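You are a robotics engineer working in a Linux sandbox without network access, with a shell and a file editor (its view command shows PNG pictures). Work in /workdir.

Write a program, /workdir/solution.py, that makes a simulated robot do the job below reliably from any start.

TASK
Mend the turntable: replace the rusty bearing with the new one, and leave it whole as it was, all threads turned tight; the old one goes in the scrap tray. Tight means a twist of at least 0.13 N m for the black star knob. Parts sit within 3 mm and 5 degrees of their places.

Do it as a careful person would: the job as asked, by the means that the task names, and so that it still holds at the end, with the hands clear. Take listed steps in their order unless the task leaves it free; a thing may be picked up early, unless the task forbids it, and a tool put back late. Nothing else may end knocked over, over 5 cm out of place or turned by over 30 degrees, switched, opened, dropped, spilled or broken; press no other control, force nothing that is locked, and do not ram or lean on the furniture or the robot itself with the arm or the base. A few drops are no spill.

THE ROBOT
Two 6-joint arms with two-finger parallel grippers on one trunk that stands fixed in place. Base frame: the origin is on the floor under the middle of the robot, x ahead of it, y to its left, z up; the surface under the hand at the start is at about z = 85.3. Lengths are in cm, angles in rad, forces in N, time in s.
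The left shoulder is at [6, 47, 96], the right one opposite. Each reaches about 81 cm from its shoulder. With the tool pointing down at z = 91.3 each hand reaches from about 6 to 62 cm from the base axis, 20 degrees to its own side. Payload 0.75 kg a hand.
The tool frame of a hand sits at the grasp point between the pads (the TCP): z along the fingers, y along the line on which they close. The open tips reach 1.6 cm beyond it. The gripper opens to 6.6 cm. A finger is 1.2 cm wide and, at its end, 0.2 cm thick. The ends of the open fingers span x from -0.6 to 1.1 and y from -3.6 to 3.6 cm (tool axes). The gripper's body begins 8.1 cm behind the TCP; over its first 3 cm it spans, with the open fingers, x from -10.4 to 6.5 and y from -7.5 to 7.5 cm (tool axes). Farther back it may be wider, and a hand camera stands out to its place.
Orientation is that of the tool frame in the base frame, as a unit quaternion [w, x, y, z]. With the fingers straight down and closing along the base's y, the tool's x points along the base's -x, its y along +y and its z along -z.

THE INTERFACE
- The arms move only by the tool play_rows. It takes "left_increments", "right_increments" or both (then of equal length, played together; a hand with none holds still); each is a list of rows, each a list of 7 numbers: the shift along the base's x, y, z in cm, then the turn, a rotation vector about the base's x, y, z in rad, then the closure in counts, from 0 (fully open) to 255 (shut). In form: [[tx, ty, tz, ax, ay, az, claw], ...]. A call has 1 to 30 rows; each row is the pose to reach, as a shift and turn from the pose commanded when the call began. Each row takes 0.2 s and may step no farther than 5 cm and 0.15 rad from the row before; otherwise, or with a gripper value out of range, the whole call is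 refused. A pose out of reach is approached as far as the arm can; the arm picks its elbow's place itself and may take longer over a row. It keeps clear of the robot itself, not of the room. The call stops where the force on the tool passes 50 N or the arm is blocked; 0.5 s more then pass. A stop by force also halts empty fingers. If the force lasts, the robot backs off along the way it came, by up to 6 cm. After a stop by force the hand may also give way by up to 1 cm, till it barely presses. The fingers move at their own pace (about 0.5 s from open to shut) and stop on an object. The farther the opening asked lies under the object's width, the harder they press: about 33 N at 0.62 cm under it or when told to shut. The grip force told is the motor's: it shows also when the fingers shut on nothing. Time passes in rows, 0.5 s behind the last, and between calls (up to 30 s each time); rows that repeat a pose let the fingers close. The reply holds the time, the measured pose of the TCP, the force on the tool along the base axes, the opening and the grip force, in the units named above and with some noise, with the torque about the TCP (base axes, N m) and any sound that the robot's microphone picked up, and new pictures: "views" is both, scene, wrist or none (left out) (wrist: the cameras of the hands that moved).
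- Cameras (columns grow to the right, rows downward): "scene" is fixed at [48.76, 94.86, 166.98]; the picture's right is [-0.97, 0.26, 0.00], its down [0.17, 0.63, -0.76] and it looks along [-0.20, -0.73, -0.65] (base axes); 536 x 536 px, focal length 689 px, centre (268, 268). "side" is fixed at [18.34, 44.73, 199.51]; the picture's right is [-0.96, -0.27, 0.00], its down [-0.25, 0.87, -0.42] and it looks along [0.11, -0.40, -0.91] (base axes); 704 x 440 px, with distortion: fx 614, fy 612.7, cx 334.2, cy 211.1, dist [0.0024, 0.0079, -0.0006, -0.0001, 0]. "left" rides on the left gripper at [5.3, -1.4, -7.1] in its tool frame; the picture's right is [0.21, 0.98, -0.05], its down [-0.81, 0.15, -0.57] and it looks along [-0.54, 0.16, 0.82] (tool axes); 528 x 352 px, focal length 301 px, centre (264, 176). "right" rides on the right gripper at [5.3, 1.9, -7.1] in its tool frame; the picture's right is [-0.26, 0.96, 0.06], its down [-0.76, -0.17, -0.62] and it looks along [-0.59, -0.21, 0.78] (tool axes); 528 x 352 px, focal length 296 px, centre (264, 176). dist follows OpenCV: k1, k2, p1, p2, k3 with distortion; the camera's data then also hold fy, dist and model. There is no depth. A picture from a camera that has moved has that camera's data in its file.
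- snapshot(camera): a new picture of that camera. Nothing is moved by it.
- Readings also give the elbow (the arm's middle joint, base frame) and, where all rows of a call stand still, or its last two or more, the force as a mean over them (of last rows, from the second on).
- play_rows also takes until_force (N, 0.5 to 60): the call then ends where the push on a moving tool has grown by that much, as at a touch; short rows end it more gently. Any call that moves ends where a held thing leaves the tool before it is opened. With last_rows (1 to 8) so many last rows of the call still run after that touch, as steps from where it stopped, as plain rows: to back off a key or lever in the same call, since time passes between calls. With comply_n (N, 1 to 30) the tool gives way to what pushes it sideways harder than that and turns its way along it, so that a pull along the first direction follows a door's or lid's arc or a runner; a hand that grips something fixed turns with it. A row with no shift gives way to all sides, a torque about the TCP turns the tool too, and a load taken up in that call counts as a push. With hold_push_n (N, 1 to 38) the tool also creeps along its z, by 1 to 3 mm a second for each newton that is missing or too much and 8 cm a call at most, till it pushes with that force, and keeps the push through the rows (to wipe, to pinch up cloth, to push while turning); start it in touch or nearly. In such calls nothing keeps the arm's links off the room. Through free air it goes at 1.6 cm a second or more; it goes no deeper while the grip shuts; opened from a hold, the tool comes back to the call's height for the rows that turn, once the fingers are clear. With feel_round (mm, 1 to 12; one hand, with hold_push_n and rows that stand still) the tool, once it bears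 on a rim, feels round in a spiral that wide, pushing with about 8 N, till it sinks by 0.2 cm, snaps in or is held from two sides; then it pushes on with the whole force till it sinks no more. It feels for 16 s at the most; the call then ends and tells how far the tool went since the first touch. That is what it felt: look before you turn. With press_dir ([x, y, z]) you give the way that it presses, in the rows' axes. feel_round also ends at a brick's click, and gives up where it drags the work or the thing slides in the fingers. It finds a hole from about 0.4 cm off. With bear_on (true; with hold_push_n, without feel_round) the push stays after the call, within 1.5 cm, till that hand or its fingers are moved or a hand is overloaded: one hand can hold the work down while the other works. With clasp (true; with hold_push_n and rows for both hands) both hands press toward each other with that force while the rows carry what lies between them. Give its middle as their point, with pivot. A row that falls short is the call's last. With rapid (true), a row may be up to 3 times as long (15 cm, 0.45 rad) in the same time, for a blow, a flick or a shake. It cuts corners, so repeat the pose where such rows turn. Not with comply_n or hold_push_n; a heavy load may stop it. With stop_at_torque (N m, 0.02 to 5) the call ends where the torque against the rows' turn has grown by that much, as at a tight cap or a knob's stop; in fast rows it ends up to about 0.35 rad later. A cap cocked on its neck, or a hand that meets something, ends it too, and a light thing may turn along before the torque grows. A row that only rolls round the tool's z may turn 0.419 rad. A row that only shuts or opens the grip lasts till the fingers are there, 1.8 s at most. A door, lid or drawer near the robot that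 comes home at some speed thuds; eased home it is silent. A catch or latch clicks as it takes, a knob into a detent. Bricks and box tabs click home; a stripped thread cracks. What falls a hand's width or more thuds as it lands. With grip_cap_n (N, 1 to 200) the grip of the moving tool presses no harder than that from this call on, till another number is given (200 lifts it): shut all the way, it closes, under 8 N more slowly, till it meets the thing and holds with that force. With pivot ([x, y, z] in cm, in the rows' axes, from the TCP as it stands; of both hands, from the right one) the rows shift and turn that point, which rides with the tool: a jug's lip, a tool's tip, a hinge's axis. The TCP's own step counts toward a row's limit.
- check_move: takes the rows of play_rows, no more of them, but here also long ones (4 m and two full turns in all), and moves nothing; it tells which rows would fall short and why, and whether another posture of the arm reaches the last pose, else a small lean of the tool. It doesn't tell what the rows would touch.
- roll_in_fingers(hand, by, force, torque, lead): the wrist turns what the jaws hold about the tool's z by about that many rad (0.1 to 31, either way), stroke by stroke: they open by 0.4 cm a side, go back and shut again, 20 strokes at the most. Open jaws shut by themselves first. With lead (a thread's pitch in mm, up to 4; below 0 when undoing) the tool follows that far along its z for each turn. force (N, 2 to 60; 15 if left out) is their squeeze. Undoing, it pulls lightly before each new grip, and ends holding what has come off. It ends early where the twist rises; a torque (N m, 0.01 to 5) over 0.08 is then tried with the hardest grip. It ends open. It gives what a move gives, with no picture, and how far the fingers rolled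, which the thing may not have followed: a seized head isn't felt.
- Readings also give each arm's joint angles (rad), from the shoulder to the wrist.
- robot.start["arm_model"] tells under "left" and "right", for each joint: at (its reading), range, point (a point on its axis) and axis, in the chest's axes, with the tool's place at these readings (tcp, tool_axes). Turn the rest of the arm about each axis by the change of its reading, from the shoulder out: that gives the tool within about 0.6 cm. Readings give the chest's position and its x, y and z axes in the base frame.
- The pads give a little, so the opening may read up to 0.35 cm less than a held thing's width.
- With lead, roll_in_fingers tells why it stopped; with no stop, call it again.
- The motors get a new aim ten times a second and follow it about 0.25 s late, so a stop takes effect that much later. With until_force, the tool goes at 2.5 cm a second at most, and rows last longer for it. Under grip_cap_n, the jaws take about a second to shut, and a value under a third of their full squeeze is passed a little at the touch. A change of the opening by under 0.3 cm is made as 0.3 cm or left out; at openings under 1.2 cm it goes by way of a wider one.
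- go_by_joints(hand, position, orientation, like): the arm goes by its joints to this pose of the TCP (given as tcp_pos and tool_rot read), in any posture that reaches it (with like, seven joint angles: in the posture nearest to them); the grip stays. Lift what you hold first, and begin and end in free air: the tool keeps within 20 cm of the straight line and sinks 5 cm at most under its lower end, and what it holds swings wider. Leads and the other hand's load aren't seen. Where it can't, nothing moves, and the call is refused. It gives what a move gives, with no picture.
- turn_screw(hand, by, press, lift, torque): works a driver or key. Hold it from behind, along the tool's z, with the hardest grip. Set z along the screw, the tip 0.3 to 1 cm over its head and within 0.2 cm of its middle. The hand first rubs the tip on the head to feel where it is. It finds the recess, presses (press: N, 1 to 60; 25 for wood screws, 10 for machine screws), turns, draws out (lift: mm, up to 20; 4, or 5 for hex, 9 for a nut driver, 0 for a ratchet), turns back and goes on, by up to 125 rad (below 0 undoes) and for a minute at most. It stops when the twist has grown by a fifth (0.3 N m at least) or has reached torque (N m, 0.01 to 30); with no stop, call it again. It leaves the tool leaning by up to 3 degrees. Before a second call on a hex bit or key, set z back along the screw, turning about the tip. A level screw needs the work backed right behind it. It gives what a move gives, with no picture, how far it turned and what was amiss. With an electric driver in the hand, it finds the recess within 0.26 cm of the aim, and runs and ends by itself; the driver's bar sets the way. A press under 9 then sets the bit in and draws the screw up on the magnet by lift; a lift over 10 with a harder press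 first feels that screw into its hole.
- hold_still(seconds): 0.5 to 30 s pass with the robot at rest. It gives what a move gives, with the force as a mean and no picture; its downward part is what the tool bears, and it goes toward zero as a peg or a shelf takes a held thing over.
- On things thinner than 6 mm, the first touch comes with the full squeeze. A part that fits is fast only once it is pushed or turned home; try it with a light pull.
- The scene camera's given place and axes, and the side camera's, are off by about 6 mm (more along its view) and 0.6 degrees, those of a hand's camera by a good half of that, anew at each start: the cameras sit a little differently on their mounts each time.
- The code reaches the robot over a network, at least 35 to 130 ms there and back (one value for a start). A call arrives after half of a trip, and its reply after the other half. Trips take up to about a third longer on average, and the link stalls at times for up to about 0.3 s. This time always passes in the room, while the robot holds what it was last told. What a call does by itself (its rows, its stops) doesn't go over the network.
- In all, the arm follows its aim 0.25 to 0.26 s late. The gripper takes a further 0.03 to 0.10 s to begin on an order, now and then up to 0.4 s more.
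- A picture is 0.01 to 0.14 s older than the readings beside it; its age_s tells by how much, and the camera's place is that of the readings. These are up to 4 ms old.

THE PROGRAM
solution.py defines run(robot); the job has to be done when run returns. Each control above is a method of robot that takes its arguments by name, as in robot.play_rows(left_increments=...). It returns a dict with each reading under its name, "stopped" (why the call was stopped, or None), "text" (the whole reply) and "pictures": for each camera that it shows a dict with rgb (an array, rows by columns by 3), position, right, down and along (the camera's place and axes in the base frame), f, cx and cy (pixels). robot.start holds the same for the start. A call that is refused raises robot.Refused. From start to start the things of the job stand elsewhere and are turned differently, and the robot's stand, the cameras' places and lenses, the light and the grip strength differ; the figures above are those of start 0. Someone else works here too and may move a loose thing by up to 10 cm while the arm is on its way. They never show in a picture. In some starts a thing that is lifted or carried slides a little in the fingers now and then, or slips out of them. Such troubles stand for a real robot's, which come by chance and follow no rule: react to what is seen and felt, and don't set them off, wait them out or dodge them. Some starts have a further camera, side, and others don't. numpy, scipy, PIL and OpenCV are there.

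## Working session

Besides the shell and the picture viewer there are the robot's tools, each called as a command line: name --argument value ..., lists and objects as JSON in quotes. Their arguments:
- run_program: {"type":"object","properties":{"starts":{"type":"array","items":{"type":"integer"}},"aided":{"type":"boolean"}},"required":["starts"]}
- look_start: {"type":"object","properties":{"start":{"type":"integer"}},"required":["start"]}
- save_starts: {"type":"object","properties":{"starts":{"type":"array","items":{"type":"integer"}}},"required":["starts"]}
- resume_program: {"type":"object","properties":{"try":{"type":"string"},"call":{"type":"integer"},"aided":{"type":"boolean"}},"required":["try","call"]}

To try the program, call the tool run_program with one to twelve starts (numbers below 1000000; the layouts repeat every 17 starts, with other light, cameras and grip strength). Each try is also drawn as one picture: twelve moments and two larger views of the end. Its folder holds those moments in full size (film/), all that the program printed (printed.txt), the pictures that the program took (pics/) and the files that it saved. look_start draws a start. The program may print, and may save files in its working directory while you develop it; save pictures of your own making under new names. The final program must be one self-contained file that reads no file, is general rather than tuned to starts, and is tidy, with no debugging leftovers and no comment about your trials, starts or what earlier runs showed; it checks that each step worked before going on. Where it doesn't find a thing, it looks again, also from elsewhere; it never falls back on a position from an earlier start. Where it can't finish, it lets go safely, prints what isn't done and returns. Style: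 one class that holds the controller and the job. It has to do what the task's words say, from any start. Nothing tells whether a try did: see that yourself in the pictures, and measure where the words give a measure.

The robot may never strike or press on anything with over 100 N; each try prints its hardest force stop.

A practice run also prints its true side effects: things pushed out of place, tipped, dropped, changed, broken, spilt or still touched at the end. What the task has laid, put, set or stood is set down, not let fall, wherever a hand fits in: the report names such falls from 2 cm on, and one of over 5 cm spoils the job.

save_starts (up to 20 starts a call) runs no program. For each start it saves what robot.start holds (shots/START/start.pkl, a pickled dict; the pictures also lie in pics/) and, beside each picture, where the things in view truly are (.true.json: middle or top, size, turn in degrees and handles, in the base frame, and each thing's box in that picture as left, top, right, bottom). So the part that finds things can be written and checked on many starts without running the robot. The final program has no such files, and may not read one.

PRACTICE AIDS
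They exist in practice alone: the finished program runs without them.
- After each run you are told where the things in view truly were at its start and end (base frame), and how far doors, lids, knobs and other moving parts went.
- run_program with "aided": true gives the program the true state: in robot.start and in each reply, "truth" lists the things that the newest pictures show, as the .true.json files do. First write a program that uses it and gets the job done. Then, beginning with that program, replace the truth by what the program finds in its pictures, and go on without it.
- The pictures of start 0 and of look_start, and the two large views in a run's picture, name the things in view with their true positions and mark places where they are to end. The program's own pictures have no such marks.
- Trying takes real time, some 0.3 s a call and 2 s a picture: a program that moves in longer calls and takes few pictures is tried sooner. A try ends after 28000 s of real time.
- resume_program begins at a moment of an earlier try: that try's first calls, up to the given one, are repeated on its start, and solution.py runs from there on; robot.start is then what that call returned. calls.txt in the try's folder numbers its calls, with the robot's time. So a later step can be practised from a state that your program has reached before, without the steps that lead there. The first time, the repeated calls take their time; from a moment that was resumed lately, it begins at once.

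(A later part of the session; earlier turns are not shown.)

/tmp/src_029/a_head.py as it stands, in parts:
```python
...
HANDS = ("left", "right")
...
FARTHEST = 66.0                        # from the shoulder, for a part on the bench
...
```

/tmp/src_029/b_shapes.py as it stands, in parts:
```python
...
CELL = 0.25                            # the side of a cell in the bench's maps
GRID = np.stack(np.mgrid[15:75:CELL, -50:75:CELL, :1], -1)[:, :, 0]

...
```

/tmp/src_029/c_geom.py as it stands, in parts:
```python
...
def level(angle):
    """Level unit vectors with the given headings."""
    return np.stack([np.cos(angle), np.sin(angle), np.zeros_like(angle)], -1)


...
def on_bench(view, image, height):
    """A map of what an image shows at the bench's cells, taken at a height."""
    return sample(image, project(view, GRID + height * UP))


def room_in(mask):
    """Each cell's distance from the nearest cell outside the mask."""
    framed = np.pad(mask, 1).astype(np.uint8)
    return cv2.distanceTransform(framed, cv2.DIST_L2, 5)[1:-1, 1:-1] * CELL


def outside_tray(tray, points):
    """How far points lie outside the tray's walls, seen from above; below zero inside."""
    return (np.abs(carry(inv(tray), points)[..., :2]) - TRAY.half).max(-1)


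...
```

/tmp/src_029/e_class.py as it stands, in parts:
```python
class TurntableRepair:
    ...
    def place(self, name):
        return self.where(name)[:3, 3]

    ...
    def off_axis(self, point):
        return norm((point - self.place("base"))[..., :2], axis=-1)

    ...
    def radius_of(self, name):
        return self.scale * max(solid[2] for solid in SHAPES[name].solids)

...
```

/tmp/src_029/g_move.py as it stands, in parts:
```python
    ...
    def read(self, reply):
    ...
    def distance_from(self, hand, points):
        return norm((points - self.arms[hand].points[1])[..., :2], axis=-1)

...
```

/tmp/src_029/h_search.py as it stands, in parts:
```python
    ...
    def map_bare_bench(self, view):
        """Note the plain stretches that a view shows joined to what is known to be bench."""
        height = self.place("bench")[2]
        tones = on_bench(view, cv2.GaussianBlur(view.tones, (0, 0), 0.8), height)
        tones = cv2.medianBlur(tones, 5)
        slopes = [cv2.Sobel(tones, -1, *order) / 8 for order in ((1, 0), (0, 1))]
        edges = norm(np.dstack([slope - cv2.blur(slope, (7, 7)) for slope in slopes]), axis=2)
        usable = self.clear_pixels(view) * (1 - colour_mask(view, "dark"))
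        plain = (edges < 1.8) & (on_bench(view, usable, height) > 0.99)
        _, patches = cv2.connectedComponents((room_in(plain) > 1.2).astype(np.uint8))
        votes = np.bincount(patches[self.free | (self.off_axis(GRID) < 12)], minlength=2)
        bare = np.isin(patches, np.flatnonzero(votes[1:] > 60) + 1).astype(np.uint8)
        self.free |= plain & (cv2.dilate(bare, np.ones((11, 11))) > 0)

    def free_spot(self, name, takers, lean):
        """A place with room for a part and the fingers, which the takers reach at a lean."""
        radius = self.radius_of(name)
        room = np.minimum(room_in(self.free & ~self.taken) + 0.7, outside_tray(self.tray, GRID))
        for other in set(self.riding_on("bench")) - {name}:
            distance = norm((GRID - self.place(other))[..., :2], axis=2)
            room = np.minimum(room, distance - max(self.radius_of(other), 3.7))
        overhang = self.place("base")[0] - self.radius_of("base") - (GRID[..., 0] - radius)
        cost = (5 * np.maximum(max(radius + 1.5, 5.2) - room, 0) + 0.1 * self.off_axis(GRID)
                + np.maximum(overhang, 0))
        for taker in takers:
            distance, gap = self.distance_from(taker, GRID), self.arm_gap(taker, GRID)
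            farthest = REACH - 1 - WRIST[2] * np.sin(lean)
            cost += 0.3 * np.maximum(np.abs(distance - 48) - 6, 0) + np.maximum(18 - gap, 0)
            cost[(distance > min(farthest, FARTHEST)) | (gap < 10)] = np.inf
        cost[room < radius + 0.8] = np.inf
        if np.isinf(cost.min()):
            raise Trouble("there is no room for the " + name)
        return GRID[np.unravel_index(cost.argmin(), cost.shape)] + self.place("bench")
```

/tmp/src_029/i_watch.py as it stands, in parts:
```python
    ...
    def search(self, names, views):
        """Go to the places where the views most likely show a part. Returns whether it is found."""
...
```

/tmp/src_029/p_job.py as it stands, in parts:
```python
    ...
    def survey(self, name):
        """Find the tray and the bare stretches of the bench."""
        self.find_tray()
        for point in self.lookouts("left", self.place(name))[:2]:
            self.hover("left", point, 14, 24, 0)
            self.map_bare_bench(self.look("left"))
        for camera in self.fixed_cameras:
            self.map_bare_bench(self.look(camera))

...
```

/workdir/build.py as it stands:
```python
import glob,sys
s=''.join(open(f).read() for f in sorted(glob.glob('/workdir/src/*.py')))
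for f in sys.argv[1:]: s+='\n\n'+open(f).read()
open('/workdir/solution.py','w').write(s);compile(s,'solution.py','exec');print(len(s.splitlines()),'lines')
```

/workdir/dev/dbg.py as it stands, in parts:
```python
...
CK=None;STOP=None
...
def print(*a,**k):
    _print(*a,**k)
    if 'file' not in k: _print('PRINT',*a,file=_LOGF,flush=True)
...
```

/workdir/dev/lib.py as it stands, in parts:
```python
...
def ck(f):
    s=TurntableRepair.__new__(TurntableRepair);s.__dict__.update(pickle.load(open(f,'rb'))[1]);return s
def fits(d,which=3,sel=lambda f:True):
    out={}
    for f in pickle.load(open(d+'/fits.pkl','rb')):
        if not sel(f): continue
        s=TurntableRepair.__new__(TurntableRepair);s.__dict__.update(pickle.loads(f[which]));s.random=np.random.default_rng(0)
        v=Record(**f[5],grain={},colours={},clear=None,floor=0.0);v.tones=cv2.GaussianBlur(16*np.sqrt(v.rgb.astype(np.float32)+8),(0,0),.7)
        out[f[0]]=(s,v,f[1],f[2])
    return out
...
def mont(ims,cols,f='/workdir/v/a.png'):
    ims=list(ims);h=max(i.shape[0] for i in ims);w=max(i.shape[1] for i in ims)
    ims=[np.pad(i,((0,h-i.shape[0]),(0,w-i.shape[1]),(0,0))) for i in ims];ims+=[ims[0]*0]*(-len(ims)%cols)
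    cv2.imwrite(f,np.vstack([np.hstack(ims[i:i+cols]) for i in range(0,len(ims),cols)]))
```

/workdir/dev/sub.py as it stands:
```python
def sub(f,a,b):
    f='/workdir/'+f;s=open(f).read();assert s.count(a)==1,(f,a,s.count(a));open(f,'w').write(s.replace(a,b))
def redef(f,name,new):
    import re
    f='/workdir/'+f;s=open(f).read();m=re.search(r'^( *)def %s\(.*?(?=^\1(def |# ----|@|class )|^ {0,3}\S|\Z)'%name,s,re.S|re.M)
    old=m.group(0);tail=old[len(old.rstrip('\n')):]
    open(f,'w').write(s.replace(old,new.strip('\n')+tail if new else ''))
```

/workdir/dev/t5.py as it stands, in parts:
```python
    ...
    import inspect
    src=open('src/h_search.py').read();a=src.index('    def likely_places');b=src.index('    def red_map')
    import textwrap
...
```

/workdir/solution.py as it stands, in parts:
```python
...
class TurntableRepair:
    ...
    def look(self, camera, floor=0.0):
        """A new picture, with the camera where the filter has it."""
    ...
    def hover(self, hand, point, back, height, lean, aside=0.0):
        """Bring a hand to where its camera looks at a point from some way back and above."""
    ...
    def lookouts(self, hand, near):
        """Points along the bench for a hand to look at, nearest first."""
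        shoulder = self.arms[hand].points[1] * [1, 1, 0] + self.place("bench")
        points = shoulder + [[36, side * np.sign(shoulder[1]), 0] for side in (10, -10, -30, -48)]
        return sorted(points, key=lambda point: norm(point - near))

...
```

```bash
cd /workdir; grep -n -B8 -A22 -m1 'PRINT' runs/029_start71/dbg.txt | cut -c1-150; grep CK runs/029_start71/dbg.txt | tail -1; tail -5 runs/029_start64/dbg.txt | cut -c1-150; cat dev/ov.py
```

```text
192-T279 rusty  z -0.08 L 1.5 1 [0.34 0.04 0.62] [-20.  -4.] 84.6 1 [46.9  8.9 84.6] -86.0
193-T280 rusty  z -0.08 L 1.5 1 [ 0.05 -0.01 -0.  ] [-22.  -5.] 84.6 1 [46.9  8.9 84.6] -86.0
194-  !! 281 play_rows None ['heard: thud']
195- tray 0.829 (array([ 52.25, -17.5 ]), 108) (array([ 52. , -17.9,  84.6]), -69.0)
196- tray 0.945 (array([ 52.25, -17.5 ]), 112) (array([ 52. , -17.9,  84.6]), -69.0)
197- fit 93 @289 right rusty  0 [30.21  6.72 84.64] d [0. 0. 0.] tilt 0.0 T [ 8.9  6.4 13.3] 90 age 0
198- fit 94 @289 right rusty  0 [30.21  6.72 84.64] d [0. 0. 0.] tilt 0.0 T [ 8.9  6.4 13.3] 90 age 0
199- fit 95 @289 right rusty  0 [30.21  6.72 84.64] d [0. 0. 0.] tilt 0.0 T [ 8.9  6.4 13.3] 90 age 0
200:PRINT Trying again, as the rusty bearing is not where it was.
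201- at @292 right rusty bearing 0.0 0 [28.46  5.22 84.64] tilt 0 (array([ 8.9,  6.4, 16.6]), 90)
202- at @294 scene rusty bearing 0.27 0 [62.58 21.94 84.65] tilt 0 (array([ 8.9,  6.4, 16.6]), 90)
203- at @297 left rusty bearing 0.0 0 [62.83 22.69 84.65] tilt 0 (array([ 8.9,  6.4, 16.6]), 90)
204- at @300 scene rusty bearing 0.46 None [71.34 57.46 87.27] tilt 90 (array([ 8.9,  6.4, 16.6]), 90)
205- at @300 scene rusty bearing 0.315 None [72.95 55.27 87.28] tilt 90 (array([ 8.9,  6.4, 16.6]), 90)
206- at @303 left rusty bearing 0.5 0.75 [69.42 54.7  84.63] tilt 0 (array([ 8.9,  6.4, 16.6]), 90)
207- tray 0.785 (array([ 53. , -17.5]), 108) (array([ 52. , -17.9,  84.6]), -69.0)
208- tray 0.92 (array([ 52.75, -17.5 ]), 108) (array([ 52. , -17.9,  84.6]), -69.0)
209- fit 97 @310 left rusty  0 [69.42 54.7  84.63] d [0. 0. 0.] tilt 0.0 T [ 8.9  6.4 13.3] 90 age 15
210- fit 98 @310 left rusty  0 [69.42 54.7  84.63] d [0. 0. 0.] tilt 0.0 T [ 8.9  6.4 13.3] 90 age 15
211- fit 99 @310 left rusty  0 [69.42 54.7  84.63] d [0. 0. 0.] tilt 0.0 T [ 8.9  6.4 13.3] 90 age 15
212-PRINT Trying again, as the rusty bearing is not where it was.
213- at @313 left rusty bearing 0.0 0 [69.92 55.2  84.63] tilt 0 (array([ 8.9,  6.4, 16.6]), 90)
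214- at @336 scene rusty bearing 0.325 None [73.07 55.61 87.27] tilt 90 (array([ 8.9,  6.4, 16.6]), 90)
215- at @339 left rusty bearing 0.0 None [71.32 53.86 84.63] tilt 0 (array([ 8.9,  6.4, 16.6]), 90)
216-PRINT Trying again, as the rusty bearing is nowhere to be seen.
217- at @345 left rusty bearing 0.0 0 [69.92 55.2  84.63] tilt 0 (array([ 8.9,  6.4, 16.6]), 90)
218-PRINT Trying again, as the rusty bearing is nowhere to be seen.
219- at @373 left rusty bearing 0.0 0 [69.92 55.45 84.63] tilt 0 (array([ 8.9,  6.4, 16.6]), 90)
220- at @393 scene rusty bearing 0.349 None [73.08 55.63 87.27] tilt 90 (array([ 8.9,  6.4, 16.6]), 90)
221- at @396 left rusty bearing 0.0 None [71.33 53.88 84.63] tilt 0 (array([ 8.9,  6.4, 16.6]), 90)
222-PRINT Trying again, as the rusty bearing is nowhere to be seen.
== CK 235 scrap rusty bearing t 412.1
 fit 229 @646 left stack 0.861 [47.82 14.18 96.94] d [-0.02  0.01 -0.  ] tilt 0.0 T [48.  14.  96.9] 0 age 147
 fit 230 @646 right stack 0.921 [47.86 14.15 96.93] d [ 0.04 -0.03 -0.01] tilt 0.0 T [48.  14.  96.9] 0 age 147
 fit 231 @646 left knob 0.901 [47.86 14.16 98.61] d [-0.01  0.   -0.02] tilt 0.0 T [53.3 31.2 86.7] 0 age 147
 fit 232 @646 right knob 0.851 [47.87 14.16 98.58] d [ 0.02 -0.   -0.03] tilt 0.0 T [53.3 31.2 86.7] 0 age 147
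PRINT The turntable is mended and the rusty bearing is in the scrap tray.
exec(open('/workdir/dev/lib.py').read())
# ov.py run:fit,fit ...   overlays after a forced refit
ims=[]
for a in sys.argv[1:]:
    d,ks=a.split(':');F=fits('runs/'+d)
    for k in map(int,ks.split(',')):
        s,v,names,r=F[k];r2=s.fit(v,names,0.01);P=s.outline(v,names,alone=True).pixels
        z=min(300/np.ptp(P,axis=0).max(),5);im=over(s,v,names,z,380,P.mean(0))
        cv2.putText(im,'%s %d %.2f'%(d[-2:],k,r2 or 0),(4,20),0,.7,(0,0,255),2);ims.append(im)
mont(ims,min(len(ims),4 if len(ims)!=10 else 5))
```

```bash
cd /workdir && cat > dev/fm.py <<'E'
exec(open('/workdir/dev/lib.py').read())
d='runs/'+sys.argv[1]
F=fits(d,3,lambda f:f[1]==['map']);ims=[];free=np.zeros(GRID.shape[:2],bool)
sp=[np.array(l.split('[')[1].split(']')[0].split(),float) for l in open(d+'/dbg.txt') if l.startswith(' spot')]
for k,(s,v,_,_) in F.items():
    s.free=free.copy();s.taken=free*False;s.map_bare_bench(v);new=s.free&~free;free=s.free
    im=on_bench(v,(255*(v.rgb/255.)**.7).astype(np.uint8),s.place('bench')[2])[...,::-1].copy()
    im[new]=(im[new]*.7+[0,70,0]).astype(np.uint8)
    for p in sp: cv2.circle(im,(int((p[1]+50)*4),int((p[0]-15)*4)),10,(0,0,255),1)
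    ims.append(im[:,40:440])
mont(ims,3)
E
python3 dev/fm.py 029_start71; for d in runs/02[3479]*; do python3 - $d <<'E'
import sys,re,numpy as np
L=open(sys.argv[1]+'/dbg.txt').read()
f=lambda t:np.array(t.split(),float)
b=f(re.search(r'^T\d+ knob .*\] \S+ \d+ \[(.*?)\] (\S+)',L,re.M).group(1));yaw=np.radians(float(re.search(r'^T\d+ knob .*\] \S+ \d+ \[(.*?)\] (\S+)',L,re.M).group(2))+90)
S=np.array([f(m) for m in re.findall(r'^ spot .*\[(.*)\]',L,re.M)])
print(sys.argv[1][-2:],'%.0f'%((S-b)[:,:2]@[np.cos(yaw),np.sin(yaw)]).min(),end='; ')
E
done
```

```text
23 -10; 24 -10; 25 -11; 26 -11; 28 -8; 29 -11; 30 -6; 31 -6; 32 -13; 33 -4; 34 -10; 35 -6; 36 -10; 37 -7; 38 -11; 39 -11; 40 -10; 41 -10; 42 -11; 43 -11; 44 -5; 45 -8; 41 -10; 43 -10; 46 -10; 47 -1; 48 -6; 49 -13; 50 -6; 51 -10; 52 -6; 53 -11; 54 -7; 55 -11; 64 -7; 65 -5; 66 -14; 67 -4; 68 -10; 69 -6; 70 -10; 71 -17; 72 -10; 73 -11; 74 -10; 77 -5; 
```

View /workdir/v/a.png

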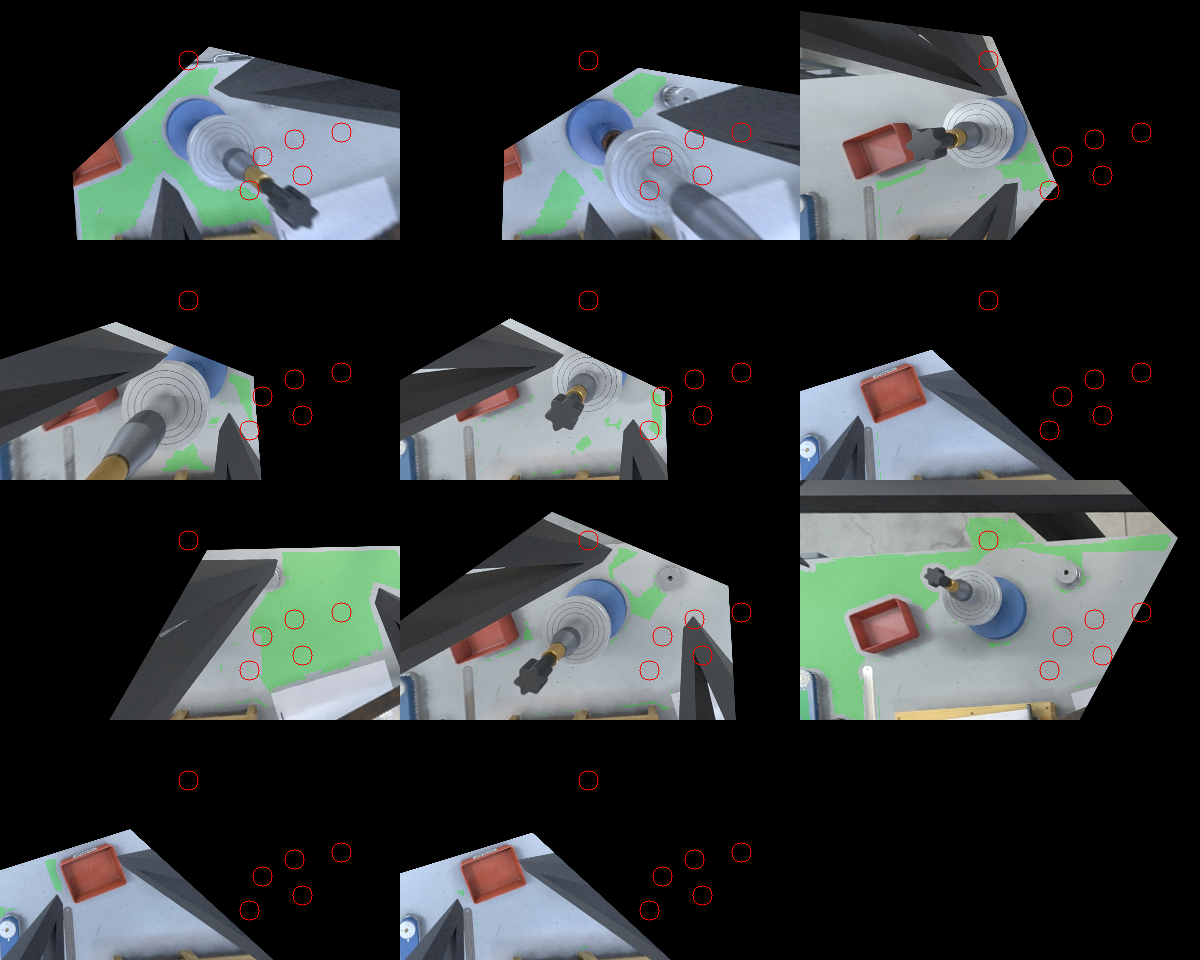

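```bash
cd /workdir && python3 - <<'E'
import sys;sys.path.insert(0,'dev')
from sub import *
sub('src/c_geom.py','def outside_tray(','''def bridged(edges):
    """A map of edges with the faint stretches of the long straight ones filled in."""
    result = edges.astype(np.uint8)
    lines = cv2.HoughLines(result, 1, 0.005, int(LONG_EDGE / CELL))
    for offset, angle in [] if lines is None else lines[:60, 0]:
        ends = offset * level(angle) + np.outer([-999, 999], level(angle + np.pi / 2))
        cv2.line(result, *np.round(ends[:, :2]).astype(int).tolist(), 1)
    return result > 0


def outside_tray(''')
sub('src/b_shapes.py','GRID = np.stack','LONG_EDGE = 30.0                       # a straight edge this long may be the bench\'s own\nGRID = np.stack')
sub('src/h_search.py','''        plain = (edges < 1.8) & (on_bench(view, usable, height) > 0.99)
''','''        usable = on_bench(view, usable, height) > 0.99
        plain = usable & (edges < 1.8) & ~bridged((edges > 1.8) & (room_in(usable) > 1))
''')
E
cat > dev/fm2.py <<'E'
exec(open('/workdir/dev/lib.py').read())
import re
B=bridged;ims=[]
for d in sorted(glob.glob('runs/02[479]*')):
    L=open(d+'/dbg.txt').read();m=re.search(r'^T\d+ knob .*\] \S+ \d+ \[(.*?)\] (\S+)',L,re.M)
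    b=np.array(m.group(1).split(),float);yaw=np.radians(float(m.group(2))+90);X=(GRID-b)@level(yaw)
    F=fits(d,3,lambda f:f[1]==['map']);R=[]
    for br in (lambda e:e,B):
        bridged=br;free=np.zeros(GRID.shape[:2],bool)
        for k,(s,v,_,_) in F.items():
            s.free=free;s.map_bare_bench(v)
        R.append(free)
    print(d[-2:],*[int((f&(X<-17)&(abs(GRID[...,1]-20)<40)).sum()/16) for f in R],'lost',int((R[0]&~R[1]&(X>-15)&(X<20)).sum()/16),end=' | ',flush=True)
E
timeout 570 python3 dev/fm2.py
```

```text
34 0 0 lost 74 | 35 0 0 lost 90 | 36 0 0 lost 119 | 37 0 0 lost 19 | 38 0 0 lost 144 | 39 0 0 lost 13 | 40 0 0 lost 33 | 41 0 0 lost 21 | 42 0 0 lost 64 | 43 0 0 lost 58 | 44 0 0 lost 17 | 45 0 0 lost 7 | 41 0 0 lost 14 | 43 0 0 lost 79 | 46 0 0 lost 73 | 47 0 0 lost 60 | 48 0 0 lost 42 | 49 0 0 lost 2 | 50 0 0 lost 14 | 51 0 0 lost 23 | 52 38 36 lost 1 | 53 137 137 lost 104 | 54 359 0 lost 125 | 55 0 0 lost 51 | 64 0 0 lost 19 | 65 0 0 lost 44 | 66 0 0 lost 1 | 67 5 5 lost 11 | 68 0 0 lost 69 | 69 0 0 lost 0 | 70 23 0 lost 66 | 71 79 0 lost 19 | 72 0 0 lost 125 | 73 0 0 lost 35 | 74 0 0 lost 9 | 77 82 0 lost 36 | 
```

```bash
cd /workdir && grep -c bridged src/*.py | grep -v :0; cat > dev/fm3.py <<'E'
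exec(open('/workdir/dev/lib.py').read())
B=bridged;ims=[]
for d in sys.argv[1:]:
    d='runs/'+d;F=fits(d,3,lambda f:f[1]==['map']);R=[]
    for br in (lambda e:e,B):
        bridged=br;free=np.zeros(GRID.shape[:2],bool)
        for k,(s,v,_,_) in F.items():
            s.free=free;s.map_bare_bench(v)
            if v.camera=='scene': im=on_bench(v,(255*(v.rgb/255.)**.7).astype(np.uint8),s.place('bench')[2])[...,::-1].copy()
        R.append(free)
    im[R[1]]=(im[R[1]]*.7+[0,50,0]).astype(np.uint8);im[R[0]&~R[1]]=(255,0,0)
    for p in [np.array(l.split('[')[1].split(']')[0].split(),float) for l in open(d+'/dbg.txt') if l.startswith(' spot')]: cv2.circle(im,(int((p[1]+50)*4),int((p[0]-15)*4)),10,(0,0,255),1)
    ims.append(im[:,60:460])
mont(ims,3)
E
python3 dev/fm3.py 027_start52 027_start53 024_start38 024_start36 029_start66 027_start49
```

```text
src/c_geom.py:1
src/h_search.py:1
```

View /workdir/v/a.png

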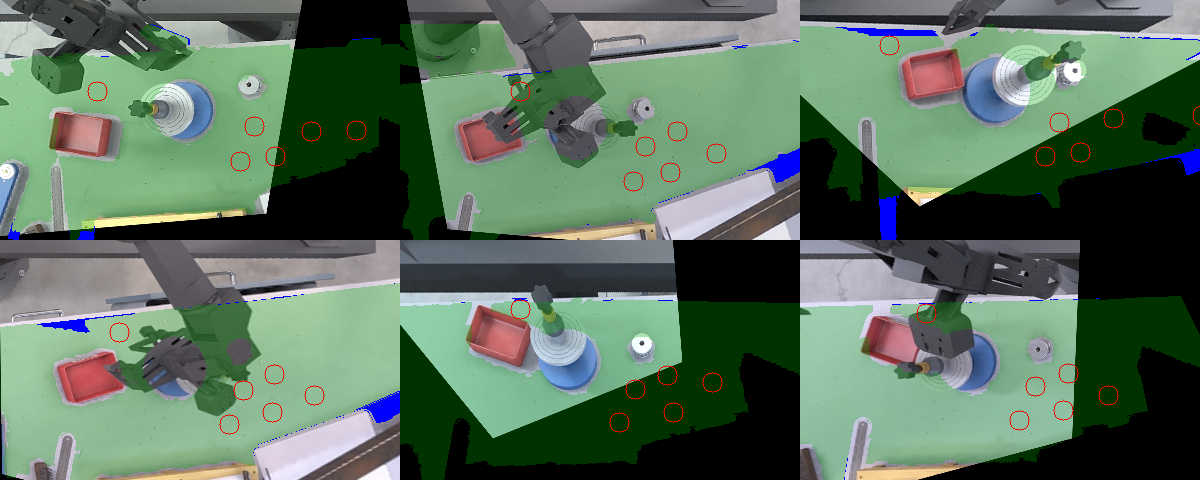

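```bash
cd /workdir && python3 - <<'E'
import sys;sys.path.insert(0,'dev')
from sub import *
sub('src/h_search.py','cost[room < radius + 0.8] = np.inf','cost[(room < radius + 0.8) | (overhang > 10)] = np.inf')
E
cat > dev/fs.py <<'E'
exec(open('/workdir/dev/lib.py').read())
import re
for d in sorted(glob.glob('runs/02[479]*')):
    L=open(d+'/dbg.txt').read();m=re.search(r'== CK (\d+) scrap',L)
    if not m: continue
    free=np.zeros(GRID.shape[:2],bool)
    for k,(s,v,_,_) in list(fits(d,3,lambda f:f[1]==['map']).items())[:-2]:
        s.free=free;s.map_bare_bench(v)
    s=ck(d+'/ck_%s.pkl'%m.group(1));old=np.array(re.search(r'spot rusty bearing \[(.*)\]',L).group(1).split(),float);s.free=free
    try: print(d[-2:],'%.1f'%norm((s.free_spot('rusty bearing',HANDS,.55)-old)[:2]),end=' | ')
    except Trouble: print(d[-2:],'NONE',end=' | ')
E
timeout 550 python3 dev/fs.py; python3 build.py; rm -rf /tmp/src_030; cp -r src /tmp/src_030
```

```text
34 0.4 | 35 0.0 | 36 0.3 | 37 0.0 | 38 3.6 | 39 0.4 | 40 0.0 | 41 0.0 | 42 0.0 | 43 0.0 | 44 0.0 | 45 0.0 | 41 0.0 | 43 0.0 | 46 0.0 | 48 0.0 | 49 5.6 | 50 0.0 | 51 0.0 | 52 0.0 | 53 0.3 | 54 0.4 | 55 6.1 | 64 0.0 | 65 0.0 | 66 1.6 | 67 0.0 | 68 0.0 | 69 0.0 | 70 0.7 | 71 5.3 | 72 3.0 | 73 0.0 | 74 0.0 | 77 0.0 | 1749 lines
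```

```bash
cd /workdir && cat > dev/fs2.py <<'E'
exec(open('/workdir/dev/lib.py').read())
import re
ims=[]
for d in sys.argv[1:]:
    d='runs/'+d;L=open(d+'/dbg.txt').read();m=re.search(r'== CK (\d+) scrap',L)
    free=np.zeros(GRID.shape[:2],bool)
    for k,(s,v,_,_) in list(fits(d,3,lambda f:f[1]==['map']).items())[:-2]:
        s.free=free;s.map_bare_bench(v)
    s=ck(d+'/ck_%s.pkl'%m.group(1));old=np.array(re.search(r'spot rusty bearing \[(.*)\]',L).group(1).split(),float);s.free=free
    p=s.free_spot('rusty bearing',HANDS,.55);im=np.dstack([free*150]*3).astype(np.uint8)
    im[outside_tray(s.tray,GRID)<0]=(0,0,160);im[s.off_axis(GRID)<s.radius_of('base')]=(200,0,0)
    im[np.maximum(*(s.distance_from(h,GRID) for h in HANDS))>FARTHEST]//=2
    for q,c in((old,(0,0,255)),(p,(0,255,0))): cv2.circle(im,(int((q[1]+50)*4),int((q[0]-15)*4)),10,c,1)
    ims.append(im[:200,100:340])
mont(ims,5)
E
python3 dev/fs2.py 027_start49 029_start66 027_start55 029_start72 029_start71
```

```text
(no output)
```

View /workdir/v/a.png

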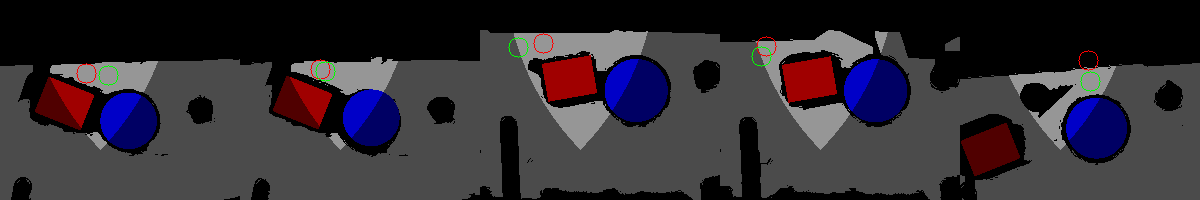

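```bash
cd /workdir && python3 - <<'E'
import sys;sys.path.insert(0,'dev')
from sub import *
sub('src/p_job.py','''        for point in self.lookouts("left", self.place(name))[:2]:
            self.hover("left", point, 14, 24, 0)
            self.map_bare_bench(self.look("left"))
''','''        for hand, count in (("right", 1), ("left", 2)):
            for point in self.lookouts(hand, self.place(name))[:count]:
                self.hover(hand, point, 14, 24, 0)
                self.map_bare_bench(self.look(hand))
''')
E
python3 build.py; rm -rf /tmp/src_030; cp -r src /tmp/src_030; grep -n "overhang > 10" solution.py
```

```text
1750 lines
1092:        cost[(room < radius + 0.8) | (overhang > 10)] = np.inf
```

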